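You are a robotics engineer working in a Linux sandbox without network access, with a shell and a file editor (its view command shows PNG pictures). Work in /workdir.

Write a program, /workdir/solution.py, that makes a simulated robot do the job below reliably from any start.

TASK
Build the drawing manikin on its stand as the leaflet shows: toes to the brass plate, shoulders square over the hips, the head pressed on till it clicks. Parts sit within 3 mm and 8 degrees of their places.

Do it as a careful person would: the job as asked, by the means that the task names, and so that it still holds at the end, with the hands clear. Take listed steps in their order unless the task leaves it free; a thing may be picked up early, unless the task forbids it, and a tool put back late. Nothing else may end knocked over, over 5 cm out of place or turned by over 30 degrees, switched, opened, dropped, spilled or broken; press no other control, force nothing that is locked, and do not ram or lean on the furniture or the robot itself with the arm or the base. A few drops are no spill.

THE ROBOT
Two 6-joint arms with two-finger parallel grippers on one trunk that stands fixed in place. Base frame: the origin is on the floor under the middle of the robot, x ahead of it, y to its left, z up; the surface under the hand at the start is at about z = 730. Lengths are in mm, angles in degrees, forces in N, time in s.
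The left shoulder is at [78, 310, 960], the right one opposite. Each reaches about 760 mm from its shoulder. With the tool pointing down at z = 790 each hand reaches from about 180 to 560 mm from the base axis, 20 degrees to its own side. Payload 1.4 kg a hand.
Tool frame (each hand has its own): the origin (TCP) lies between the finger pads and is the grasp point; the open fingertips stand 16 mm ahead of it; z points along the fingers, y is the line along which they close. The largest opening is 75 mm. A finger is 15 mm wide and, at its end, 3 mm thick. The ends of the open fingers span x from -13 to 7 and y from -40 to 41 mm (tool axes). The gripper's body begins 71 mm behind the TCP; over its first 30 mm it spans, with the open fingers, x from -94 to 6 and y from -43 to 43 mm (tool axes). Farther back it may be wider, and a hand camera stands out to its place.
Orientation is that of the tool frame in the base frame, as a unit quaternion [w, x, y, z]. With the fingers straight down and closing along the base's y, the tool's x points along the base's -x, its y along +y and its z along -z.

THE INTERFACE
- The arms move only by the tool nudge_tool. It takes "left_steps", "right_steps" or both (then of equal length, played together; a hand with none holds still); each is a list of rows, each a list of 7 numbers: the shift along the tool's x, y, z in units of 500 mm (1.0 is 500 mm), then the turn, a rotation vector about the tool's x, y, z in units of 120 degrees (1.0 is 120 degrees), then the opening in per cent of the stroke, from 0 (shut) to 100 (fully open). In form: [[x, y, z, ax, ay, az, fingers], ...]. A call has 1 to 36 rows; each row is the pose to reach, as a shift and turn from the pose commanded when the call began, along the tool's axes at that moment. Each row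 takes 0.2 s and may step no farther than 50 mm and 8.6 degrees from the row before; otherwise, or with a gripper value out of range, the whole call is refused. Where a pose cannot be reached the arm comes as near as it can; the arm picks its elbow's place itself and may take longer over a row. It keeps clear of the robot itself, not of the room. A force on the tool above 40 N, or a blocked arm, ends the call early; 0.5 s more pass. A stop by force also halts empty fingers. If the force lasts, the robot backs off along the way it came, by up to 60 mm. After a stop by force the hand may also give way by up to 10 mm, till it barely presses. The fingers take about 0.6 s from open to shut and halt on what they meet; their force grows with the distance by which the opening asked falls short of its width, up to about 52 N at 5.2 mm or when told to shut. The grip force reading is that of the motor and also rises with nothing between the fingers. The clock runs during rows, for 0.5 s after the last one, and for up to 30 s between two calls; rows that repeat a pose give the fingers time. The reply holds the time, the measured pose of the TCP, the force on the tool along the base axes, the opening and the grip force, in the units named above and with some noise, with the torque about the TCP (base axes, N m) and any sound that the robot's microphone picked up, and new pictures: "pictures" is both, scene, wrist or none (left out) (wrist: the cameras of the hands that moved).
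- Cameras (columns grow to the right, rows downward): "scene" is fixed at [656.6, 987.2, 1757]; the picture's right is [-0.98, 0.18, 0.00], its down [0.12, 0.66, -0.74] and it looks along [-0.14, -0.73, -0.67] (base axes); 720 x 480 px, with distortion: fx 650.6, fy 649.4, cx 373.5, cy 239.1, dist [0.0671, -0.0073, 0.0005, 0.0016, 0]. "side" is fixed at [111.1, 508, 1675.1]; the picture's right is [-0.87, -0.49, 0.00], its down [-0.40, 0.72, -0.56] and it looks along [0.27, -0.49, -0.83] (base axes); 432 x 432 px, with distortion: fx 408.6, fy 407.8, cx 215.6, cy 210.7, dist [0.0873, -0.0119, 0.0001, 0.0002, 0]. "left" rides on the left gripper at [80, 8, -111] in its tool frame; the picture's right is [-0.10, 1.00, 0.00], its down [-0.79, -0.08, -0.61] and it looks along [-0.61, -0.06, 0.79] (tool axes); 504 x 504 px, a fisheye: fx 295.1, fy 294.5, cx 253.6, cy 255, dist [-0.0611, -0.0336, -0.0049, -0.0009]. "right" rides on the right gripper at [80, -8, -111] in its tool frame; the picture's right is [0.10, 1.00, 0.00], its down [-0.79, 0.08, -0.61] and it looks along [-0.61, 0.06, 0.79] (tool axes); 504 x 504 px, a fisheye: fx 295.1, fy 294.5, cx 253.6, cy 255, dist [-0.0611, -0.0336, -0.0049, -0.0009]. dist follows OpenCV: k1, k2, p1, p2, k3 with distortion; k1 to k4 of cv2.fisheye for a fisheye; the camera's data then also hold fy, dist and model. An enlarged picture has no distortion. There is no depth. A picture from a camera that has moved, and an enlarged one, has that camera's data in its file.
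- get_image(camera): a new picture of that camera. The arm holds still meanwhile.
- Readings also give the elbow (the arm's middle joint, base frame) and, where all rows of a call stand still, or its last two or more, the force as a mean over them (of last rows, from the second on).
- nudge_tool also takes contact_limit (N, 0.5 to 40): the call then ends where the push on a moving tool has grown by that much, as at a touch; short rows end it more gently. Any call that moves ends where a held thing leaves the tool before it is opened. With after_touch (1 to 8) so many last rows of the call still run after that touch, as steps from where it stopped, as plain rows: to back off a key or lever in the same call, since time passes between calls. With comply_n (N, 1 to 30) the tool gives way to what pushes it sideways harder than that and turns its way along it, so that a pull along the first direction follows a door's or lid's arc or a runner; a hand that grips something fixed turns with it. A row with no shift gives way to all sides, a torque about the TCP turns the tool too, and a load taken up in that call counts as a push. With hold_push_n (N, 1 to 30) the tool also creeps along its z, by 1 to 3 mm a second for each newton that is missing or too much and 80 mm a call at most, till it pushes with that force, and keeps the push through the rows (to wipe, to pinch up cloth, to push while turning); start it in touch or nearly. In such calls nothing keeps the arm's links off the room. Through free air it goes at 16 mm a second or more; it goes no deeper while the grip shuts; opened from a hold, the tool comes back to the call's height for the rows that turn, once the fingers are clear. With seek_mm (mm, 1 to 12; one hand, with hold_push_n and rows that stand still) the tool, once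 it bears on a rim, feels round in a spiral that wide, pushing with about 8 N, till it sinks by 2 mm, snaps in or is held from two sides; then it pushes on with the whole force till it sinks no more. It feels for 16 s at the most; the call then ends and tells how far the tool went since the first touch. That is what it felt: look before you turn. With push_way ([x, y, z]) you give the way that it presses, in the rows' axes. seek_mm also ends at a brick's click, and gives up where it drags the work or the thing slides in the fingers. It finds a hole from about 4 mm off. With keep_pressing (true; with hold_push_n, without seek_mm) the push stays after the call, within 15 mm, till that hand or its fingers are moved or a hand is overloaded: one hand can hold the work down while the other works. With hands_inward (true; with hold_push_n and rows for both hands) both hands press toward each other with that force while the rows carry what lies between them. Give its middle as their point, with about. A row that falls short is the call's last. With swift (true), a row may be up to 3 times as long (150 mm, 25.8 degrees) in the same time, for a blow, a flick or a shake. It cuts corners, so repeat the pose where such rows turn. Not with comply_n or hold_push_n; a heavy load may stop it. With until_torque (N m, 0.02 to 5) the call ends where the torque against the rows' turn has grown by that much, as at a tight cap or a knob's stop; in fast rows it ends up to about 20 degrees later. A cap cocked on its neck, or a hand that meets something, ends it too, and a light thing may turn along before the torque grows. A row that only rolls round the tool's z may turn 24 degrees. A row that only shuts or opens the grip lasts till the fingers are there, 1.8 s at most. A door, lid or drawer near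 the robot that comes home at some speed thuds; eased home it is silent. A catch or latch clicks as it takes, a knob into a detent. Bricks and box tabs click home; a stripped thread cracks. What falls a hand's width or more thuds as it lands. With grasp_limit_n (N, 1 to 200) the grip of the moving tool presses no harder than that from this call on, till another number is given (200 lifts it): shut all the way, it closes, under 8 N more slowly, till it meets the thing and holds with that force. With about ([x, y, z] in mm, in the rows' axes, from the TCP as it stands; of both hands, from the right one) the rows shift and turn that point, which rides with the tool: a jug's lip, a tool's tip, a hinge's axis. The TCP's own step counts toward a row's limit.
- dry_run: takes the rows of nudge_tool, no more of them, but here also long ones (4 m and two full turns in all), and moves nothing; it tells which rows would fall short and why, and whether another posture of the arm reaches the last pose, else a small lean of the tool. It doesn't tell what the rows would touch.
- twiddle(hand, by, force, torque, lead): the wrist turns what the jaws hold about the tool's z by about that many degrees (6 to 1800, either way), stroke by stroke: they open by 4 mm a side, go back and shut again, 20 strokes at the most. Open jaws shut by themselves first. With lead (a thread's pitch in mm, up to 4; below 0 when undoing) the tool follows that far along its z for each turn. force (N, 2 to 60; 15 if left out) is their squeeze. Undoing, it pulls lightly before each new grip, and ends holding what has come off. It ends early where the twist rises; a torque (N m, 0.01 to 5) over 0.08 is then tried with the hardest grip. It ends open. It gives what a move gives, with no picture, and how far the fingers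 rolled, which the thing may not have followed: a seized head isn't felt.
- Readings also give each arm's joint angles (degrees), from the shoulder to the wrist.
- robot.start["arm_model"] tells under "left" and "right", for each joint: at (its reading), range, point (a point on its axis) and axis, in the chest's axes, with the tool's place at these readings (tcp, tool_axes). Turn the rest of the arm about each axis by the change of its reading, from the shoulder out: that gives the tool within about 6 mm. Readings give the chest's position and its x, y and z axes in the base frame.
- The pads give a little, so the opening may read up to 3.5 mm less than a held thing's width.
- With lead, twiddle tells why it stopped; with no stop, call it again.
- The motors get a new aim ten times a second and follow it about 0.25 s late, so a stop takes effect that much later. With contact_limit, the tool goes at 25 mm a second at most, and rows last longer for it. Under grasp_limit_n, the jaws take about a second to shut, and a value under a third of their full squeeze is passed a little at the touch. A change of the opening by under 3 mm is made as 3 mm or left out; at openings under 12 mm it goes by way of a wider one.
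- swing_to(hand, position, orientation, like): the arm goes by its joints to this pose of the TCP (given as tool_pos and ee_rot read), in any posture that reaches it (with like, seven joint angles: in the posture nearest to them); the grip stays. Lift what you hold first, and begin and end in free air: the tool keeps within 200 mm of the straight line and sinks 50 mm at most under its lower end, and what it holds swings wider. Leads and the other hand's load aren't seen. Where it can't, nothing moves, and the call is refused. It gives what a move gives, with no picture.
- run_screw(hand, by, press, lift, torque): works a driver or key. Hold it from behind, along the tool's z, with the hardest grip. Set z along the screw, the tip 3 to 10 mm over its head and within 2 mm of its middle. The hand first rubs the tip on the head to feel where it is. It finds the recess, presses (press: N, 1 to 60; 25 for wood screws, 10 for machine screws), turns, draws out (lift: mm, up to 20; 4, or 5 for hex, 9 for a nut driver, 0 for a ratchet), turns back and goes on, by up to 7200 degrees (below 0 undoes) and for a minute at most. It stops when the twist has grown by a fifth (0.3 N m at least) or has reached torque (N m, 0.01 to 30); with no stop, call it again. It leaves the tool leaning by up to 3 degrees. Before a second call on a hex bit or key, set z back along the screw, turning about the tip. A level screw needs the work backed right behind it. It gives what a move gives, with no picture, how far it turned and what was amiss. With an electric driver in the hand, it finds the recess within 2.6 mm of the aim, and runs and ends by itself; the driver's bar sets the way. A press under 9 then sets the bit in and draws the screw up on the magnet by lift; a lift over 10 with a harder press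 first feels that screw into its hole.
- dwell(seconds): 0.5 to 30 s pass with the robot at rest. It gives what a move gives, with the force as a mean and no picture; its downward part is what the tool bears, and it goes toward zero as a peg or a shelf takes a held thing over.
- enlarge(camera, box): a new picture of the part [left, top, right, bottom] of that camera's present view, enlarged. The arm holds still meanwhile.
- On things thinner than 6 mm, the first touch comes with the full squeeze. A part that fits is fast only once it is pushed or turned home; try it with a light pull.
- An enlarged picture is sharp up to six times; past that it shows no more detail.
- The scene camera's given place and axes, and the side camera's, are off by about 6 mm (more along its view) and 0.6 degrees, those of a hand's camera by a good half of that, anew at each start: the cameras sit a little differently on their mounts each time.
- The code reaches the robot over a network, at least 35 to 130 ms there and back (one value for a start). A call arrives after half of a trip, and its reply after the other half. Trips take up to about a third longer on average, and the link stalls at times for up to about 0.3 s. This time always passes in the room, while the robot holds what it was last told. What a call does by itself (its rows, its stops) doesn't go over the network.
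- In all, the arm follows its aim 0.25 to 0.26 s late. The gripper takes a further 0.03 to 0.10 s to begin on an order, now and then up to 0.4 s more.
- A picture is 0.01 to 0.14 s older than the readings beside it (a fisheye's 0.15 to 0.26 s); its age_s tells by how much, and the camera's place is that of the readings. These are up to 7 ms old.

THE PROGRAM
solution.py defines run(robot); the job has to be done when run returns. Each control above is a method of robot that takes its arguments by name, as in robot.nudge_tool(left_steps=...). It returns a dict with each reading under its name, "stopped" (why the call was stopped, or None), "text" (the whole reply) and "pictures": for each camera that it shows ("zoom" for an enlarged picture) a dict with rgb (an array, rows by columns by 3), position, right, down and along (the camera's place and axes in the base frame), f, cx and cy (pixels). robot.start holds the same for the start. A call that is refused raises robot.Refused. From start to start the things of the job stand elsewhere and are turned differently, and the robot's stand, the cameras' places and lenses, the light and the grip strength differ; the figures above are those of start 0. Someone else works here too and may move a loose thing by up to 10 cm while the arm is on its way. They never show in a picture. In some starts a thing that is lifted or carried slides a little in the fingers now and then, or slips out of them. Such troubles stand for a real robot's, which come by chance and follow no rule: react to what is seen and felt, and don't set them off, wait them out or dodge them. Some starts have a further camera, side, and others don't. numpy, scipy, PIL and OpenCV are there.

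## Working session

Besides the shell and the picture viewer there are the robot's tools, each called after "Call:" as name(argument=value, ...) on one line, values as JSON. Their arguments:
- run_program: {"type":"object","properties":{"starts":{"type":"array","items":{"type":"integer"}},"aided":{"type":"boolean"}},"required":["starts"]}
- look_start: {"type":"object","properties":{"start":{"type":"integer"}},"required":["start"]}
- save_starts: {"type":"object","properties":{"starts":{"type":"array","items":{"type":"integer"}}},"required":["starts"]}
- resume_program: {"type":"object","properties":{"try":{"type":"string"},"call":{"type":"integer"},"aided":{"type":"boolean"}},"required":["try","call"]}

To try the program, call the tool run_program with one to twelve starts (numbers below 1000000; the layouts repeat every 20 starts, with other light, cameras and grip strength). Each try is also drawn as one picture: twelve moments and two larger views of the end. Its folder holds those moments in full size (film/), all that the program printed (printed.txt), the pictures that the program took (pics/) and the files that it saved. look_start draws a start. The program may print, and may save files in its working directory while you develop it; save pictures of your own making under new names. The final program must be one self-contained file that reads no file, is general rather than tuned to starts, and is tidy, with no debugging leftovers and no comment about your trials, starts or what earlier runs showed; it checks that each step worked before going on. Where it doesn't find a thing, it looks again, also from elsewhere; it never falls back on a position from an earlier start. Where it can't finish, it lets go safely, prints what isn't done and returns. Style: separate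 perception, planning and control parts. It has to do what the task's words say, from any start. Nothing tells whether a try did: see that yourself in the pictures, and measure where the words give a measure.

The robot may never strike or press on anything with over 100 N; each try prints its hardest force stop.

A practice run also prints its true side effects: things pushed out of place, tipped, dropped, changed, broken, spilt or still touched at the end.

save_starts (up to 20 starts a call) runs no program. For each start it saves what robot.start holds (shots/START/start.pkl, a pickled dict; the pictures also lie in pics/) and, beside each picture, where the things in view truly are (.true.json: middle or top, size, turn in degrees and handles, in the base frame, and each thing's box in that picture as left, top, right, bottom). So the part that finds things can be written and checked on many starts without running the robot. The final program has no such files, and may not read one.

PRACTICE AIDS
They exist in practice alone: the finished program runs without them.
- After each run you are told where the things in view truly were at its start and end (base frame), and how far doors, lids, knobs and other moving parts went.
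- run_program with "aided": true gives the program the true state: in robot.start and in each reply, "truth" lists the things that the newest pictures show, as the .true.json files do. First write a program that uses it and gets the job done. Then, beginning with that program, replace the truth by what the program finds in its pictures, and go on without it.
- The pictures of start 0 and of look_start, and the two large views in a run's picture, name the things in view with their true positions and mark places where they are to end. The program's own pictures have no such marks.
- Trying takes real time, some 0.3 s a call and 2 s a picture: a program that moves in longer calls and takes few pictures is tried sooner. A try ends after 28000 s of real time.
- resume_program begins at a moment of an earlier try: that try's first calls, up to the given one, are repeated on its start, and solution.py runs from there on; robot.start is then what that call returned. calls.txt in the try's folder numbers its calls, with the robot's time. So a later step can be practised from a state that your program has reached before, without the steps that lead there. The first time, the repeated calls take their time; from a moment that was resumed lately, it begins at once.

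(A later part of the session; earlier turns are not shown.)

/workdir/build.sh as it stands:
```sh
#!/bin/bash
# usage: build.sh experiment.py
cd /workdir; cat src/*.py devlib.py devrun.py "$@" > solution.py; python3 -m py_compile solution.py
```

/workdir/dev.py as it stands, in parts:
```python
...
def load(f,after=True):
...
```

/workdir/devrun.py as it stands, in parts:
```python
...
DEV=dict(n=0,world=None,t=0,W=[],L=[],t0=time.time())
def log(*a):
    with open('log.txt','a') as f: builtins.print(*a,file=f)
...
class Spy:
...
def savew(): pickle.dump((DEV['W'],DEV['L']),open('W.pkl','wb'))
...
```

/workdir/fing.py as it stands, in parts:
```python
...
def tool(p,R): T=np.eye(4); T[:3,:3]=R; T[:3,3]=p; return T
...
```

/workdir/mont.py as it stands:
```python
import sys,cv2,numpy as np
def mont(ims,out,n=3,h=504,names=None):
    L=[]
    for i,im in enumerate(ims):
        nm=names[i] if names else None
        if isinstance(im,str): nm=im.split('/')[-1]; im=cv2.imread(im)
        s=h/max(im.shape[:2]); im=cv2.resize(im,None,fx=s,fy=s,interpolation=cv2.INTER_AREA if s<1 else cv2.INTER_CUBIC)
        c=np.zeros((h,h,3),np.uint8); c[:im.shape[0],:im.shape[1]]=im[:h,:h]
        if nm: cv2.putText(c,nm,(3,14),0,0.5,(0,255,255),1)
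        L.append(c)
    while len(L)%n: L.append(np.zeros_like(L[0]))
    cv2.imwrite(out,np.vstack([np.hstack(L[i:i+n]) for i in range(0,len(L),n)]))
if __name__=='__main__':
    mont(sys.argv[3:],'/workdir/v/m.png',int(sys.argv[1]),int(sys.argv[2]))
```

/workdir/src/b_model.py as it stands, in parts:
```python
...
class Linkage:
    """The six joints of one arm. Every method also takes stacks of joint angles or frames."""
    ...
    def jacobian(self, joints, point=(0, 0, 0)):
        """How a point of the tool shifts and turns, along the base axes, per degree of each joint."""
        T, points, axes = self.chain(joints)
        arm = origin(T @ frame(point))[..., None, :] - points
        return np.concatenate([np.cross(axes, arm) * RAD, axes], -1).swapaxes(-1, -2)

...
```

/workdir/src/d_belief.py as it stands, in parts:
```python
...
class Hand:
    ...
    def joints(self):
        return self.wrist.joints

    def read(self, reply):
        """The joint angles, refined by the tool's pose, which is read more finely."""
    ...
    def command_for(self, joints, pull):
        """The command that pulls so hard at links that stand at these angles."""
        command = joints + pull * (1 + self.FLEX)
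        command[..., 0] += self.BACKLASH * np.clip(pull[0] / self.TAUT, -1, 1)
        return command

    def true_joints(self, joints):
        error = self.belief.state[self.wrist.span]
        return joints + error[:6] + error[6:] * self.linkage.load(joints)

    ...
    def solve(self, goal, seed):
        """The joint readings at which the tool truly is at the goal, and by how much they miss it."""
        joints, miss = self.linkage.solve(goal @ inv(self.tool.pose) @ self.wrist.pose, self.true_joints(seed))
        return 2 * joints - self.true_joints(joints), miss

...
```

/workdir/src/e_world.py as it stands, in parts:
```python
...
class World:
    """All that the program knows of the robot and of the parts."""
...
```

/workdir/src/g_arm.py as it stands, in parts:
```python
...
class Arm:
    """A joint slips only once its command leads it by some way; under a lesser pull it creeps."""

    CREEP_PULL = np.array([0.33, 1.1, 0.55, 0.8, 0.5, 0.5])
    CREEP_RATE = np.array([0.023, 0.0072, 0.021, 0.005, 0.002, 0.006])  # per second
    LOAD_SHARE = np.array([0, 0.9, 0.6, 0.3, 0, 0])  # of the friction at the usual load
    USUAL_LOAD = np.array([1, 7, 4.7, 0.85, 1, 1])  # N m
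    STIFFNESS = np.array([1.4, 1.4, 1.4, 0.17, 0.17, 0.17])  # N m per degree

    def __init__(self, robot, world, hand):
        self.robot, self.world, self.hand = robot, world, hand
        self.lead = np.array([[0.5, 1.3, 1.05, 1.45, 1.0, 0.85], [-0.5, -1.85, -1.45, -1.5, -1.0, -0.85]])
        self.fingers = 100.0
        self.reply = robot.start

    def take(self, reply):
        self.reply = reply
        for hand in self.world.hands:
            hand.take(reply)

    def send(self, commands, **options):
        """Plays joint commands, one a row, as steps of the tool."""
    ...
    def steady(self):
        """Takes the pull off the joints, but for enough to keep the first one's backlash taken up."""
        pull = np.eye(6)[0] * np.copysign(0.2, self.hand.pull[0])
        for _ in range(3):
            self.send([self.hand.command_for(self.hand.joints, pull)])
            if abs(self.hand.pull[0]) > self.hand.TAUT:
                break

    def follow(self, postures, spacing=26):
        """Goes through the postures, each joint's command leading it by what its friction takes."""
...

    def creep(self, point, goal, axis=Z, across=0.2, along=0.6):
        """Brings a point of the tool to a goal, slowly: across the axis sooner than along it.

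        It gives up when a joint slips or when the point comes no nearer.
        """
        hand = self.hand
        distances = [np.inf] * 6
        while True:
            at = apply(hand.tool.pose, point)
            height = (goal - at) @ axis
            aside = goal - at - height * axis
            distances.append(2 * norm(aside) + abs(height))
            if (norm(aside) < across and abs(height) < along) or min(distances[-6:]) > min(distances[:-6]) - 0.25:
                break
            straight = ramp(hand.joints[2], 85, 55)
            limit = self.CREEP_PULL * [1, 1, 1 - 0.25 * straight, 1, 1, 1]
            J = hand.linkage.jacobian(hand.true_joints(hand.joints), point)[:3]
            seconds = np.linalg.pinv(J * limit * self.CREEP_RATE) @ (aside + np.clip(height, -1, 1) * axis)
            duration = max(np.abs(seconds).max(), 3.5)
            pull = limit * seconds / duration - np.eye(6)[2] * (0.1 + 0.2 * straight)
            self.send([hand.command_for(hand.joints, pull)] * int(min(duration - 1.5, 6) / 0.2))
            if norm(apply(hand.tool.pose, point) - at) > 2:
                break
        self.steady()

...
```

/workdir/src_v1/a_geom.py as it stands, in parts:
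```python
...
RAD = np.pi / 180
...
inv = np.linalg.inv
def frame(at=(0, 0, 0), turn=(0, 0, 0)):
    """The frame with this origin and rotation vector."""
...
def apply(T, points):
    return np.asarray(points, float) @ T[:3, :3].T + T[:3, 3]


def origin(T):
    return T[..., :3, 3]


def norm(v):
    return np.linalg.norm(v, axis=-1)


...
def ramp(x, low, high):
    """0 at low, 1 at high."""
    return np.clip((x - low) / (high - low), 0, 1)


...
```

View /workdir/v/p.png

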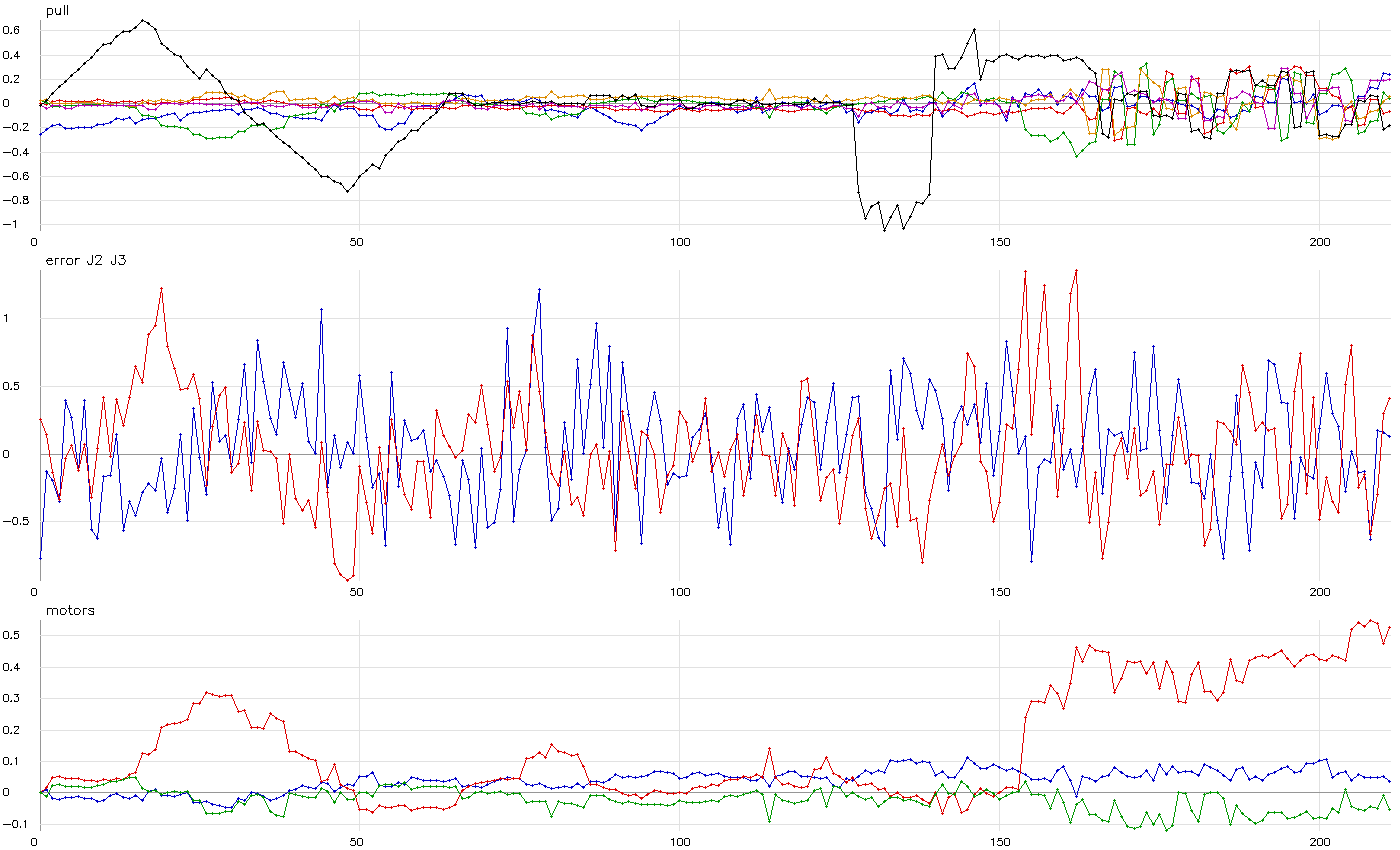

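```bash
cd /workdir && cp -r src src_v2 && python3 - <<'EOF'
import re
p='src/g_arm.py'; s=open(p).read()
old=s[s.index("            straight = ramp(hand.joints[2], 85, 55)"):s.index("            if norm(apply(hand.tool.pose, point) - at) > 2:")]
new='''            J = hand.linkage.jacobian(hand.true_joints(hand.joints), point)[:3]
            speeds = J * self.CREEP_PULL * self.CREEP_RATE
            seconds = np.linalg.pinv(speeds) @ (aside + np.clip(height, -1, 1) * axis)
            duration = max(np.abs(seconds).max(), 3.5)
            if self.pull_with(self.CREEP_PULL * seconds / duration):
                self.send([hand.command] * int(min(duration - 2.5, 6) / 0.2))
'''
s=s.replace(old,new)
s=s.replace('''    def creep(self, point''','''    def pull_with(self, pull):
        """Sets the joints' pull; tells whether that worked.

        Any new command reaches the motors with a chance error in the arm's fold, which shows in the force.
        """
        hand = self.hand
        force_by_pull = -inv(hand.linkage.jacobian(hand.joints).T)[:3] * RAD * 1000 * self.FELT
        fold = force_by_pull @ self.FOLD
        for _ in range(5):
            reply = self.send([hand.command_for(hand.joints, pull + self.trim * self.FOLD)] * 3)
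            excess = (reply[hand.side + "_wrist_force"] - force_by_pull @ pull) @ fold / (fold @ fold)
            self.trim = np.clip(self.trim - 0.35 * excess, -0.6, 0.6)
            if abs(excess) < 0.22:
                return True
        return False

    def creep(self, point''')
s=s.replace('''# N m per degree

''','''# N m per degree
    FELT = np.array([0.65, 0.65, 0.65, 0.07, 0.07, 0.07])  # the part of it that the force reading shows
    FOLD = np.array([0, -0.5, 1, -0.5, 0, 0])

''')
s=s.replace("self.fingers = 100.0\n","self.fingers, self.trim = 100.0, 0.0\n")
open(p,'w').write(s)
EOF
cat > x10.py <<'EOF'
def run(robot):
    robot=Spy(robot); W=World(robot.start); rng=np.random.default_rng(0)
    for h in W.hands[:1]:
      a=Arm(robot,W,h); a.follow([h.home])
      for q0 in ([12,13.5,62,45,78,34],[33,28,48,50,90,0],[0,10,95,30,80,10]):
        q0=np.array(q0,float); log('posture',q0)
        for i in range(8):
            a.follow([q0+[0,-3,4,0,0,0]]); a.follow([q0+rng.uniform(-1,1,6)]); a.steady()
            g=origin(h.tool.pose)+rng.normal(0,1.3,3)+[0,0,-2.5]; t=DEV['t']; d=g-origin(h.tool.pose)
            a.creep(np.zeros(3),g); log('RES',d,g-origin(h.tool.pose),round(DEV['t']-t),round(a.trim,2))
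    savew()
EOF
./build.sh x10.py
```

```text
(no output)
```

Call:
run_program(starts=[0,7])

```text
start 0: the program ran to its end; ended at 703 s after 310 calls; force stops 0; side effects: none; picture: runs/023_start0/film.png
truly, at the start (base frame, mm): manikin shin middle [544.0, 136.0, 792.0], turned -90.0 degrees; manikin thigh middle [555.0, 199.0, 788.0], turned -90.0 degrees; manikin upper arm middle [455.0, 136.0, 776.0], turned -90.0 degrees; manikin forearm middle [455.0, 201.0, 770.0], turned -90.0 degrees; manikin hand middle [455.0, 266.0, 764.0], turned -90.0 degrees; manikin shin middle [544.0, -94.0, 792.0], turned -90.0 degrees; manikin thigh middle [555.0, -157.0, 788.0], turned -90.0 degrees; manikin upper arm middle [455.0, -94.0, 776.0], turned -90.0 degrees; manikin forearm middle [455.0, -159.0, 770.0], turned -90.0 degrees; manikin hand middle [455.0, -224.0, 764.0], turned -90.0 degrees; manikin hips middle [555.0, 276.0, 777.0], turned -90.0 degrees; manikin waist middle [373.0, 171.0, 751.0], turned -90.0 degrees; manikin chest middle [555.0, -264.0, 785.0], turned -90.0 degrees; manikin head middle [373.0, -129.0, 764.0], turned 180.0 degrees; rinsing cup middle [375.0, 441.0, 763.0], turned -90.0 degrees; clamp knob middle [365.0, 536.0, 750.0], turned 180.0 degrees
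truly, at the end (base frame, mm): manikin shin middle [544.0, 136.0, 792.0], turned -90.0 degrees; manikin thigh middle [555.0, 199.0, 788.0], turned -90.0 degrees; manikin upper arm middle [455.0, 136.0, 776.0], turned -90.0 degrees; manikin forearm middle [455.0, 201.0, 770.0], turned -90.0 degrees; manikin hand middle [455.0, 266.0, 764.0], turned -90.0 degrees; manikin shin middle [544.0, -94.0, 792.0], turned -90.0 degrees; manikin thigh middle [555.0, -157.0, 788.0], turned -90.0 degrees; manikin upper arm middle [455.0, -94.0, 776.0], turned -90.0 degrees; manikin forearm middle [455.0, -159.0, 770.0], turned -90.0 degrees; manikin hand middle [455.0, -224.0, 764.0], turned -90.0 degrees; manikin hips middle [555.0, 276.0, 777.0], turned -90.0 degrees; manikin waist middle [373.0, 171.0, 751.0], turned -90.0 degrees; manikin chest middle [555.0, -264.0, 785.0], turned -90.0 degrees; manikin head middle [373.0, -129.0, 764.0], turned 180.0 degrees; manikin parts board middle [485.0, -99.0, 741.0], turned -90.0 degrees; painted canvas middle [595.0, 471.0, 807.0], turned -90.0 degrees

start 7: the program ran to its end; ended at 996 s after 426 calls; force stops 0; side effects: none; picture: runs/023_start7/film.png
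truly, at the start (base frame, mm): manikin shin middle [544.0, 136.0, 792.0], turned -90.0 degrees; manikin thigh middle [555.0, 199.0, 788.0], turned -90.0 degrees; manikin upper arm middle [455.0, 136.0, 776.0], turned -90.0 degrees; manikin forearm middle [455.0, 201.0, 770.0], turned -90.0 degrees; manikin hand middle [455.0, 266.0, 764.0], turned -90.0 degrees; manikin shin middle [544.0, -94.0, 792.0], turned -90.0 degrees; manikin thigh middle [555.0, -157.0, 788.0], turned -90.0 degrees; manikin upper arm middle [455.0, -94.0, 776.0], turned -90.0 degrees; manikin forearm middle [455.0, -159.0, 770.0], turned -90.0 degrees; manikin hand middle [455.0, -224.0, 764.0], turned -90.0 degrees; manikin hips middle [555.0, 276.0, 777.0], turned -90.0 degrees; manikin waist middle [373.0, 171.0, 751.0], turned -90.0 degrees; manikin chest middle [555.0, -264.0, 785.0], turned -90.0 degrees; manikin head middle [373.0, -129.0, 764.0], turned 180.0 degrees; rinsing cup middle [375.0, 441.0, 763.0], turned -90.0 degrees; clamp knob middle [365.0, 536.0, 750.0], turned 180.0 degrees
truly, at the end (base frame, mm): manikin shin middle [544.0, 136.0, 792.0], turned -90.0 degrees; manikin thigh middle [555.0, 199.0, 788.0], turned -90.0 degrees; manikin upper arm middle [455.0, 136.0, 776.0], turned -90.0 degrees; manikin forearm middle [455.0, 201.0, 770.0], turned -90.0 degrees; manikin hand middle [455.0, 266.0, 764.0], turned -90.0 degrees; manikin shin middle [544.0, -94.0, 792.0], turned -90.0 degrees; manikin thigh middle [555.0, -157.0, 788.0], turned -90.0 degrees; manikin upper arm middle [455.0, -94.0, 776.0], turned -90.0 degrees; manikin forearm middle [455.0, -159.0, 770.0], turned -90.0 degrees; manikin hand middle [455.0, -224.0, 764.0], turned -90.0 degrees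; manikin hips middle [555.0, 276.0, 777.0], turned -90.0 degrees; manikin waist middle [373.0, 171.0, 751.0], turned -90.0 degrees; manikin chest middle [555.0, -264.0, 785.0], turned -90.0 degrees; manikin head middle [373.0, -129.0, 764.0], turned 180.0 degrees; manikin parts board middle [485.0, -99.0, 741.0], turned -90.0 degrees; painted canvas middle [595.0, 471.0, 807.0], turned -90.0 degrees
```

```bash
cd /workdir && grep -hE "RES|posture" runs/023_start*/log.txt
```

```text
posture [12.  13.5 62.  45.  78.  34. ]
RES [ 1.7   1.23 -3.41] [ 0.01 -0.1   1.88] 38 -0.5
RES [-0.95 -0.71 -2.91] [-0.13 -0.15  0.31] 19 -0.26
RES [ 1.17  0.12 -3.47] [-3.25  0.72  5.43] 24 -0.32
RES [ 0.7   0.28 -2.04] [-0.7   0.64  0.76] 9 -0.33
RES [ 1.75  1.02 -2.16] [-0.46  1.05  1.97] 10 -0.17
RES [-1.57 -0.01 -1.65] [-0.44 -0.22  1.17] 29 0.35
RES [-0.57 -1.52 -0.24] [-0.04 -0.32  1.89] 12 -0.13
RES [-2.86  0.07 -1.61] [-0.03 -0.02  3.97] 50 0.25
posture [33. 28. 48. 50. 90.  0.]
RES [-0.86  1.22 -2.44] [0.42 0.52 4.17] 9 0.19
RES [ 0.82  0.76 -0.82] [ 1.24 -0.9   7.99] 20 0.13
RES [ 0.32  1.34 -2.29] [1.6  0.94 4.03] 8 0.12
RES [-1.4   1.13 -4.16] [ 0.76 -0.46  8.56] 18 0.3
RES [-0.1   0.26 -1.6 ] [ 1.81 -0.87 10.12] 10 0.24
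RES [ 1.1   0.1  -4.35] [1.93 0.23 4.  ] 7 -0.6
RES [-1.34 -1.36 -2.15] [-0.55 -1.01  0.75] 21 0.0
RES [-3.07  1.6  -2.06] [-1.6   1.74  1.71] 8 0.03
posture [ 0. 10. 95. 30. 80. 10.]
RES [-0.14 -1.04 -1.1 ] [ 0.02 -0.14  0.2 ] 36 -0.27
RES [ 0.39 -0.14 -4.04] [-0.08 -0.04  0.05] 78 0.17
RES [-0.06  0.11 -4.43] [-0.1  -0.56 -0.26] 48 -0.47
RES [ 0.8  -0.2  -4.42] [-0.36 -0.4  -1.11] 26 -0.23
RES [-0.26 -0.57 -1.82] [0.03 0.15 0.15] 31 -0.01
RES [ 1.41 -0.07 -2.87] [-0.25 -0.27  3.03] 39 -0.41
RES [-0.8  -2.09 -1.55] [2.31 0.21 4.07] 49 0.24
RES [-0.61  1.79 -2.32] [-0.94 -0.55 -2.23] 10 0.42
posture [12.  13.5 62.  45.  78.  34. ]
RES [ 1.7   1.23 -3.41] [-0.52 -0.06  0.01] 37 -0.4
RES [-0.95 -0.71 -2.91] [0.11 0.29 0.71] 37 -0.6
RES [ 1.17  0.12 -3.47] [-0.98 -0.43 -0.58] 33 -0.37
RES [ 0.7   0.28 -2.04] [-0.21 -0.42  0.28] 23 -0.42
RES [ 1.75  1.02 -2.16] [-0.18 -0.12  0.19] 64 -0.17
RES [-1.57 -0.01 -1.65] [-0.3   0.06 -0.11] 56 -0.08
RES [-0.57 -1.52 -0.24] [-0.37 -0.39  0.37] 60 -0.36
RES [-2.86  0.07 -1.61] [0.23 0.27 1.4 ] 33 0.42
posture [33. 28. 48. 50. 90.  0.]
RES [-0.86  1.22 -2.44] [0.01 0.5  1.79] 9 0.4
RES [ 0.82  0.76 -0.82] [ 0.55 -0.66  3.38] 40 0.59
RES [ 0.32  1.34 -2.29] [ 0.81 -0.27  4.49] 20 0.22
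RES [-1.4   1.13 -4.16] [ 1.26 -0.47  8.54] 22 0.6
RES [-0.1   0.26 -1.6 ] [1.11 0.55 3.32] 9 0.56
RES [ 1.1   0.1  -4.35] [ 0.28 -0.19 -1.24] 37 0.02
RES [-1.34 -1.36 -2.15] [ 2.28 -1.49 17.36] 12 0.28
RES [-3.07  1.6  -2.06] [-1.37  0.99  3.89] 9 0.26
posture [ 0. 10. 95. 30. 80. 10.]
RES [-0.14 -1.04 -1.1 ] [ 0.06  0.25 -0.09] 16 -0.6
RES [ 0.39 -0.14 -4.04] [-0.21  0.08 -0.02] 69 -0.49
RES [-0.06  0.11 -4.43] [ 0.11 -1.3  -1.6 ] 37 -0.6
RES [ 0.8  -0.2  -4.42] [ 0.09 -0.05 -0.42] 69 -0.56
RES [-0.26 -0.57 -1.82] [-0.08  0.16 -0.4 ] 38 0.13
RES [ 1.41 -0.07 -2.87] [-0.1  -0.02 -0.18] 89 -0.51
RES [-0.8  -2.09 -1.55] [ 0.15 -0.22 -0.25] 37 0.4
RES [-0.61  1.79 -2.32] [ 0.08  0.19 -0.02] 45 -0.02
```

```bash
cd /workdir && cat > t17.py <<'EOF'
exec(open('dev.py').read())
d,a,b=sys.argv[1],float(sys.argv[2]),float(sys.argv[3])
st=pickle.load(open('shots/2/start.pkl','rb')); Wd=World(st); H={h.side:h for h in Wd.hands}
W,L=pickle.load(open(d+'/W.pkl','rb')); last=None
for t,s,j,p,f,tq,w in W:
    if a<t<b:
        G=-inv(H[s].linkage.jacobian(j).T)[:3]*RAD*1000*Arm.FELT; fold=G@Arm.FOLD
        e=(f-G@p)@fold/(fold@fold)
        print(round(t,1),s[0],j[1:4],'pull',p[1:4],'d',(j-last)[1:4] if last is not None else '','e %.2f real3 %.2f'%(e,e+p[2]),f,tq); last=j
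EOF
grep -E "creep" runs/023_start0/log.txt | sed -n 8,16p;  python3 t17.py runs/023_start0 235 345
```

```text
  creep t=223.6 c=102 [-0.03 -0.02  3.97]
  creep t=238.7 c=109 [0.42 0.52 4.17]
  creep t=262.1 c=120 [ 1.24 -0.9   7.99]
  creep t=274.2 c=126 [1.6  0.94 4.03]
  creep t=295.2 c=135 [ 0.76 -0.46  8.56]
  creep t=308.4 c=142 [ 1.81 -0.87 10.12]
  creep t=318.6 c=151 [1.93 0.23 4.  ]
  creep t=343.2 c=163 [-0.55 -1.01  0.75]
  creep t=355.2 c=169 [-1.6   1.74  1.71]
237.1 l [29.05 48.58 49.56] pull [-1.01 -0.06  0.34] d  e 0.49 real3 0.43 [5.9, -4.5, 4.9] [0.03, 0.01, -0.01]
237.9 l [28.96 48.79 49.47] pull [ 0.08 -0.21  0.09] d [-0.09  0.21 -0.1 ] e 0.58 real3 0.38 [3.0, -2.0, 2.1] [0.04, 0.04, 0.0]
238.7 l [28.97 48.77 49.49] pull [-0.01  0.02 -0.02] d [ 0.01 -0.02  0.02] e 0.33 real3 0.34 [2.5, -1.9, 2.0] [-0.02, 0.05, 0.01]
240.1 l [24.63 52.09 50.24] pull [ 0.35 -0.08 -0.23] d [-4.34  3.32  0.75] e 0.31 real3 0.23 [-0.8, -1.7, 1.4] [0.01, 0.04, 0.04]
241.4 l [29.14 48.28 49.9 ] pull [-1.02  0.28 -0.07] d [ 4.51 -3.81 -0.33] e 0.12 real3 0.41 [5.3, -3.9, 4.7] [0.01, 0.01, 0.01]
242.2 l [29.01 48.58 49.76] pull [ 0.12 -0.3   0.14] d [-0.13  0.3  -0.14] e -0.22 real3 -0.51 [-3.1, 3.2, -3.2] [0.0, -0.03, -0.05]
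243.4 l [28.99 48.69 49.68] pull [ 0.73  0.12 -0.19] d [-0.02  0.1  -0.08] e -0.59 real3 -0.48 [-6.2, 3.6, -4.4] [-0.01, 0.02, -0.04]
244.6 l [29.05 48.58 49.72] pull [ 0.57  0.49 -0.38] d [ 0.06 -0.11  0.04] e -0.24 real3 0.25 [-1.5, 0.9, 1.0] [0.0, 0.06, -0.04]
245.8 l [29.03 48.65 49.68] pull [ 0.69  0.24 -0.27] d [-0.02  0.07 -0.04] e -0.37 real3 -0.13 [-3.8, 2.8, -1.7] [-0.01, 0.06, -0.01]
252.3 l [29.1 48.6 49.7] pull [ 0.63  0.3  -0.28] d [ 0.06 -0.06  0.01] e -0.50 real3 -0.20 [-3.9, 2.7, -2.7] [0.01, 0.01, 0.0]
253.5 l [29.2  48.9  49.84] pull [-0.57  0.26 -0.11] d [0.1  0.3  0.14] e 0.25 real3 0.51 [4.1, -2.9, 5.2] [0.04, 0.04, -0.02]
254.8 l [29.2  49.55 49.76] pull [-0.41 -0.22  0.17] d [ 0.01  0.65 -0.08] e 0.52 real3 0.30 [3.4, -2.8, 2.9] [0.04, 0.05, -0.03]
261.4 l [29.15 49.66 49.74] pull [-0.36 -0.33  0.2 ] d [-0.05  0.11 -0.03] e 0.56 real3 0.23 [2.7, -2.7, 2.5] [0.06, 0.03, 0.0]
262.1 l [29.12 49.71 49.79] pull [ 0.02 -0.05 -0.05] d [-0.03  0.05  0.06] e 0.21 real3 0.17 [0.8, -1.6, 0.9] [0.04, 0.0, 0.01]
263.5 l [24.29 52.08 50.37] pull [ 0.68 -0.08 -0.36] d [-4.84  2.36  0.58] e 0.77 real3 0.69 [2.3, -0.9, 4.0] [0.0, 0.07, -0.03]
264.9 l [29.19 47.17 50.99] pull [-0.24 -0.13 -0.25] d [ 4.9  -4.91  0.62] e 0.10 real3 -0.04 [1.0, 0.2, 0.8] [0.0, 0.02, -0.01]
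265.7 l [29.19 47.21 51.  ] pull [ 0.   -0.04 -0.02] d [-0.    0.04  0.02] e 0.36 real3 0.32 [2.2, -1.1, 2.7] [0.04, 0.0, -0.01]
266.8 l [29.23 47.9  51.09] pull [-0.47 -0.03  0.25] d [0.05 0.69 0.08] e 0.40 real3 0.37 [4.2, -3.1, 3.2] [0.0, -0.05, -0.01]
273.4 l [29.19 47.98 51.08] pull [-0.44 -0.11  0.26] d [-0.04  0.09 -0.01] e 0.45 real3 0.33 [4.0, -2.6, 3.1] [-0.03, -0.01, -0.01]
274.2 l [29.15 48.19 51.01] pull [ 0.04 -0.2   0.07] d [-0.04  0.2  -0.07] e 0.78 real3 0.58 [3.7, -3.3, 4.4] [0.04, 0.01, 0.04]
275.6 l [25.64 51.24 49.96] pull [-0.61  0.74  0.04] d [-3.51  3.05 -1.05] e -0.72 real3 0.02 [0.2, -1.9, 0.1] [-0.01, -0.05, 0.02]
276.9 l [28.65 45.98 51.22] pull [-0.65  1.45 -0.6 ] d [ 3.01 -5.26  1.27] e -1.53 real3 -0.08 [-1.0, 0.9, -0.5] [0.01, -0.04, -0.01]
277.7 l [28.6  45.99 51.19] pull [ 0.05 -0.02  0.03] d [-0.05  0.02 -0.03] e -0.17 real3 -0.19 [-0.9, 1.3, -1.9] [-0.03, 0.01, 0.01]
278.9 l [28.71 45.74 51.37] pull [-1.15  0.92  0.33] d [ 0.11 -0.26  0.18] e -0.39 real3 0.53 [4.8, -3.5, 6.7] [-0.01, 0.0, -0.03]
285.5 l [28.65 45.87 51.38] pull [-1.1   0.8   0.32] d [-0.06  0.13  0.01] e -0.42 real3 0.37 [5.7, -2.4, 3.9] [-0.03, -0.01, -0.03]
286.6 l [28.63 46.61 51.4 ] pull [-0.96 -0.04  0.47] d [-0.03  0.74  0.02] e 0.07 real3 0.03 [3.8, -2.1, 1.8] [-0.01, 0.02, 0.01]
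287.8 l [28.64 47.72 51.4 ] pull [-1.07 -0.27  0.42] d [ 0.01  1.11 -0.  ] e 0.52 real3 0.26 [5.2, -3.6, 4.6] [0.03, 0.06, 0.0]
294.4 l [28.55 47.82 51.41] pull [-0.98 -0.36  0.42] d [-0.09  0.1   0.01] e 0.64 real3 0.28 [5.8, -3.3, 4.4] [0.04, 0.08, 0.03]
295.2 l [28.52 47.92 51.33] pull [ 0.03 -0.1   0.08] d [-0.03  0.1  -0.08] e 0.36 real3 0.25 [2.4, -0.7, 1.6] [0.01, 0.0, 0.0]
296.6 l [24.82 52.71 49.34] pull [ 0.17 -0.69  0.64] d [-3.7   4.79 -1.98] e 0.60 real3 -0.09 [-0.5, 0.3, 0.2] [0.01, -0.02, 0.02]
298.0 l [28.31 48.91 48.36] pull [ 0.15 -0.67  0.67] d [ 3.49 -3.8  -0.98] e 1.18 real3 0.51 [3.6, -3.1, 3.8] [-0.01, 0.01, 0.0]
298.7 l [28.28 49.   48.31] pull [ 0.03 -0.09  0.05] d [-0.03  0.09 -0.05] e 0.66 real3 0.57 [4.5, -2.7, 3.3] [0.02, 0.05, 0.01]
299.9 l [28.31 49.97 48.38] pull [-0.21 -0.1   0.12] d [0.04 0.97 0.07] e 0.75 real3 0.65 [5.1, -3.5, 4.7] [0.02, 0.06, 0.02]
301.1 l [28.3  50.59 48.38] pull [-0.11  0.15  0.24] d [-0.01  0.61  0.  ] e 0.17 real3 0.31 [1.7, -1.8, 2.1] [0.02, -0.02, 0.04]
307.7 l [28.29 50.67 48.38] pull [-0.09  0.07  0.25] d [-0.01  0.08 -0.01] e 0.26 real3 0.32 [2.8, -1.7, 1.4] [-0.02, -0.02, 0.03]
308.4 l [28.28 50.67 48.38] pull [ 0.   -0.   -0.01] d [-0.    0.    0.01] e 0.23 real3 0.23 [1.3, -1.6, 1.3] [-0.01, 0.04, 0.03]
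309.8 l [24.28 52.7  49.66] pull [ 0.68 -0.68  0.33] d [-4.    2.03  1.28] e -0.18 real3 -0.86 [-5.6, 3.7, -6.8] [0.0, -0.03, 0.01]
311.2 l [28.56 46.92 49.24] pull [0.11 0.21 0.44] d [ 4.28 -5.78 -0.42] e -0.04 real3 0.17 [0.5, -0.5, 0.3] [0.0, -0.04, -0.02]
312.0 l [28.59 46.79 49.31] pull [-0.03  0.12 -0.07] d [ 0.03 -0.12  0.07] e 0.19 real3 0.31 [2.0, -0.3, 3.0] [-0.01, -0.03, -0.01]
313.1 l [28.55 47.72 49.21] pull [ 1.02 -0.86 -0.39] d [-0.04  0.92 -0.1 ] e 1.52 real3 0.66 [2.8, -3.0, 3.3] [0.04, 0.07, -0.03]
314.3 l [28.57 47.89 49.17] pull [ 1.14 -0.48 -0.26] d [ 0.02  0.17 -0.05] e 1.28 real3 0.80 [2.5, -2.2, 4.1] [0.04, 0.06, 0.05]
315.5 l [28.53 48.03 49.1 ] pull [ 1.37 -0.81 -0.06] d [-0.04  0.14 -0.07] e 0.98 real3 0.18 [-1.6, 1.3, -0.7] [0.05, 0.03, 0.02]
316.7 l [28.54 48.02 49.09] pull [ 1.39 -0.79 -0.05] d [ 0.01 -0.01 -0.01] e 1.08 real3 0.30 [-1.1, 0.1, -0.1] [0.05, 0.03, 0.04]
317.8 l [28.55 48.04 49.1 ] pull [ 1.39 -0.81 -0.07] d [0.01 0.02 0.01] e 1.12 real3 0.31 [-1.2, -0.2, 0.2] [0.05, 0.02, 0.02]
318.6 l [28.7  47.88 49.28] pull [-0.15  0.16 -0.18] d [ 0.15 -0.16  0.18] e 0.56 real3 0.72 [5.1, -3.7, 5.3] [0.04, 0.04, 0.05]
320.0 l [24.56 52.49 50.2 ] pull [ 0.42 -0.48 -0.2 ] d [-4.14  4.61  0.92] e -0.14 real3 -0.61 [-4.0, 2.6, -4.3] [-0.01, 0.03, -0.01]
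321.4 l [27.41 47.17 49.07] pull [0.04 0.07 0.5 ] d [ 2.85 -5.31 -1.14] e 0.36 real3 0.43 [2.2, -2.6, 2.7] [0.03, 0.02, 0.03]
322.1 l [27.35 47.21 49.14] pull [ 0.05 -0.04 -0.07] d [-0.05  0.04  0.08] e 0.36 real3 0.32 [2.9, -1.2, 1.8] [-0.01, 0.03, 0.01]
323.3 l [27.37 47.22 49.12] pull [ 0.11 -0.29  0.56] d [ 0.01  0.   -0.03] e 0.15 real3 -0.13 [-0.1, 1.4, -1.3] [0.0, 0.0, 0.0]
324.5 l [27.36 47.21 49.13] pull [ 0.05 -0.12  0.45] d [-0.01 -0.01  0.01] e 0.08 real3 -0.04 [-0.6, 0.4, -0.1] [0.01, -0.04, -0.02]
325.6 l [27.37 47.2  49.12] pull [-0.03  0.01  0.4 ] d [ 0.01 -0.01 -0.01] e -0.14 real3 -0.13 [-0.6, 0.5, -1.4] [-0.02, -0.04, -0.01]
326.8 l [27.37 47.2  49.12] pull [-0.1   0.16  0.31] d [ 0.   -0.    0.01] e -0.27 real3 -0.11 [0.3, 2.3, -0.8] [-0.01, -0.03, -0.02]
328.1 l [27.42 47.11 49.21] pull [-0.22  0.4   0.16] d [ 0.05 -0.1   0.09] e -0.23 real3 0.17 [1.4, 0.1, 1.5] [0.02, -0.03, 0.01]
334.6 l [27.41 47.18 49.19] pull [-0.21  0.33  0.17] d [-0.01  0.08 -0.02] e -0.16 real3 0.17 [1.9, -0.2, 1.0] [0.03, -0.03, -0.02]
335.8 l [27.43 47.39 49.18] pull [-0.42  0.39  0.41] d [ 0.02  0.21 -0.01] e 0.23 real3 0.62 [4.7, -2.8, 5.2] [0.0, -0.04, 0.03]
342.4 l [27.39 47.5  49.22] pull [-0.38  0.28  0.38] d [-0.04  0.11  0.03] e 0.26 real3 0.54 [4.1, -3.3, 4.2] [0.0, 0.0, 0.01]
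343.2 l [27.31 47.71 49.1 ] pull [ 0.08 -0.21  0.11] d [-0.08  0.21 -0.11] e -0.07 real3 -0.27 [-1.5, 1.2, -2.2] [0.04, -0.04, 0.03]
344.6 l [24.92 53.22 49.68] pull [ 0.08 -1.19  0.31] d [-2.39  5.51  0.57] e 0.47 real3 -0.73 [-2.5, 1.7, -3.9] [0.01, -0.02, 0.04]
```

```bash
cd /workdir && ls runs/023_start0; sed -n 108,114p runs/023_start0/calls.txt | cut -c1-600; python3 - <<'EOF'
import pickle
s=pickle.load(open('shots/0/start.pkl','rb')); print(s['text'][:1500]); print(s['arm_model']['left'])
EOF
```

```text
W.pkl
calls.txt
film
film.png
log.txt
pics
printed.txt
solution.py
108 237.9 s nudge_tool
109 238.7 s nudge_tool
110 240.1 s nudge_tool
111 241.4 s nudge_tool
112 242.2 s nudge_tool
113 243.4 s nudge_tool
114 244.6 s nudge_tool
time_s: 0.0
left_tool_pos: [272.7, 441.7, 984.2]
left_ee_rot: [-0.015, -0.008, 1.0, 0.002]
left_wrist_force: [-0.5, -0.3, -0.6]
left_ft_torque: [0.03, 0.0, 0.01]
left_gripper_width: 75.0
left_finger_force: 0.0
left_joint angles: [-28.5, 5.9, 0.0, 97.8, 77.7, 91.0, -27.6]
left_elbow: [102.0, 321.9, 1223.0]
right_tool_pos: [349.8, -185.0, 962.1]
right_ee_rot: [0.005, -0.004, 1.0, 0.005]
right_wrist_force: [-0.5, -0.7, -0.1]
right_ft_torque: [0.01, 0.0, 0.01]
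right_gripper_width: 75.0
right_finger_force: 0.0
right_joint angles: [18.9, 17.2, 0.0, 88.7, 73.4, 89.7, 18.4]
right_elbow: [152.9, -268.0, 1212.1]
chest position: [-0.1, -0.0, 959.9]
chest axes: [[1.0, -0.0004, 0.0], [0.0004, 1.0, 0.0], [0.0, 0.0, 1.0]]
{'at': [-28.46, 5.89, 0.0, 97.78, 77.71, 91.03, -27.58], 'range': [[-148.0, 173.0], [-88.0, 118.0], [0.0, 0.0], [2.0, 175.0], [-88.0, 88.0], [2.0, 178.0], [-118.0, 118.0]], 'point': [[60.0, 300.0, -40.9], [77.6, 309.5, 0.0], [77.6, 309.5, 0.0], [101.4, 322.4, 262.6], [323.2, 442.6, 263.0], [356.3, 460.6, 188.1], [320.5, 442.0, 153.7]], 'axis': [[0.0, 0.0, -1.0], [-0.4766, 0.8791, 0.0], [0.0, 0.0, 0.0], [-0.4766, 0.8791, 0.0], [-0.4766, 0.8791, 0.0], [0.8789, 0.4765, -0.0241], [0.0298, -0.0043, 0.9995]], 'slides': [False, False, False, False, False, False, False], 'tcp': [272.6, 441.9, 24.1], 'tool_axes': [[-0.9994, -0.0153, 0.0297], [-0.0152, 0.9999, 0.0048], [-0.0298, 0.0043, -0.9995]]}
```

```bash
cd /workdir && cat > x10.py <<'EOF'
def run(robot):
    W=World(robot.start); h=W.hands[0]; a=Arm(robot,W,h); out=[]
    def rec(tag,r): out.append((tag,r['time_s'],h.command.copy(),h.read(r),r['left_wrist_force'],r['left_ft_torque'],r['left_joint angles'],r['left_tool_pos'],r['left_ee_rot'],r['left_elbow']))
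    def go(tag,cmd,n=4,pre=[]): rec(tag,a.send(list(pre)+[cmd]*n))
    q0=np.array([33,28,48,50,90,0],float); rng=np.random.default_rng(0)
    a.follow([h.home])
    for k in range(4):
        a.follow([q0+[0,-3,4,0,0,0]]); a.follow([q0]); rec('land',a.reply)
        c=h.joints.copy()
        go('steady',c,1)
        for i in range(3): go('hold1',c,1)
        for i in range(3): rec('dwell',robot.dwell(seconds=.5))
        for i in range(8):
            d=c+rng.uniform(-.1,.1,6); go('new',d,1); go('hold1',d,1); go('hold3',d,3)
    pickle.dump(out,open('out.pkl','wb'))
EOF
./build.sh x10.py
cat > t18.py <<'EOF'
exec(open('dev.py').read())
st=pickle.load(open('shots/0/start.pkl','rb')); h=World(st).hands[0]
out=pickle.load(open(sys.argv[1]+'/out.pkl','rb'))
for tag,t,c,m,f,tq,j,pos,rot,el in out[:70]:
    j=np.array(j)[Linkage.MOVING]; T=frame(pos); T[:3,:3]=Rotation.from_quat(np.roll(rot,-1)).as_matrix()
    G=-inv(h.linkage.jacobian(j).T)[:3]*RAD*1000*Arm.FELT; fold=G@Arm.FOLD; e=(f-G@(c-m))@fold/(fold@fold)
    print(f'{tag:6}',j[1:4],m[1:4],'ikpose',h.linkage.solve(T,j)[0][1:4],'cmd',c[1:4],pos,el,'e %.2f'%e)
EOF
```

```text
(no output)
```

Call:
run_program(starts=[0])

```text
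start 0: the program ran to its end; ended at 129 s after 133 calls; force stops 0; side effects: none; picture: runs/024_start0/film.png
truly, at the start (base frame, mm): manikin shin middle [544.0, 136.0, 792.0], turned -90.0 degrees; manikin thigh middle [555.0, 199.0, 788.0], turned -90.0 degrees; manikin upper arm middle [455.0, 136.0, 776.0], turned -90.0 degrees; manikin forearm middle [455.0, 201.0, 770.0], turned -90.0 degrees; manikin hand middle [455.0, 266.0, 764.0], turned -90.0 degrees; manikin shin middle [544.0, -94.0, 792.0], turned -90.0 degrees; manikin thigh middle [555.0, -157.0, 788.0], turned -90.0 degrees; manikin upper arm middle [455.0, -94.0, 776.0], turned -90.0 degrees; manikin forearm middle [455.0, -159.0, 770.0], turned -90.0 degrees; manikin hand middle [455.0, -224.0, 764.0], turned -90.0 degrees; manikin hips middle [555.0, 276.0, 777.0], turned -90.0 degrees; manikin waist middle [373.0, 171.0, 751.0], turned -90.0 degrees; manikin chest middle [555.0, -264.0, 785.0], turned -90.0 degrees; manikin head middle [373.0, -129.0, 764.0], turned 180.0 degrees; rinsing cup middle [375.0, 441.0, 763.0], turned -90.0 degrees; clamp knob middle [365.0, 536.0, 750.0], turned 180.0 degrees
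truly, at the end (base frame, mm): manikin shin middle [544.0, 136.0, 792.0], turned -90.0 degrees; manikin thigh middle [555.0, 199.0, 788.0], turned -90.0 degrees; manikin upper arm middle [455.0, 136.0, 776.0], turned -90.0 degrees; manikin forearm middle [455.0, 201.0, 770.0], turned -90.0 degrees; manikin hand middle [455.0, 266.0, 764.0], turned -90.0 degrees; manikin shin middle [544.0, -94.0, 792.0], turned -90.0 degrees; manikin thigh middle [555.0, -157.0, 788.0], turned -90.0 degrees; manikin upper arm middle [455.0, -94.0, 776.0], turned -90.0 degrees; manikin forearm middle [455.0, -159.0, 770.0], turned -90.0 degrees; manikin hand middle [455.0, -224.0, 764.0], turned -90.0 degrees; manikin hips middle [555.0, 276.0, 777.0], turned -90.0 degrees; manikin waist middle [373.0, 171.0, 751.0], turned -90.0 degrees; manikin chest middle [555.0, -264.0, 785.0], turned -90.0 degrees; manikin head middle [373.0, -129.0, 764.0], turned 180.0 degrees; manikin parts board middle [485.0, -99.0, 741.0], turned -90.0 degrees; manikin stand middle [520.0, 21.0, 760.0], turned -90.0 degrees
```

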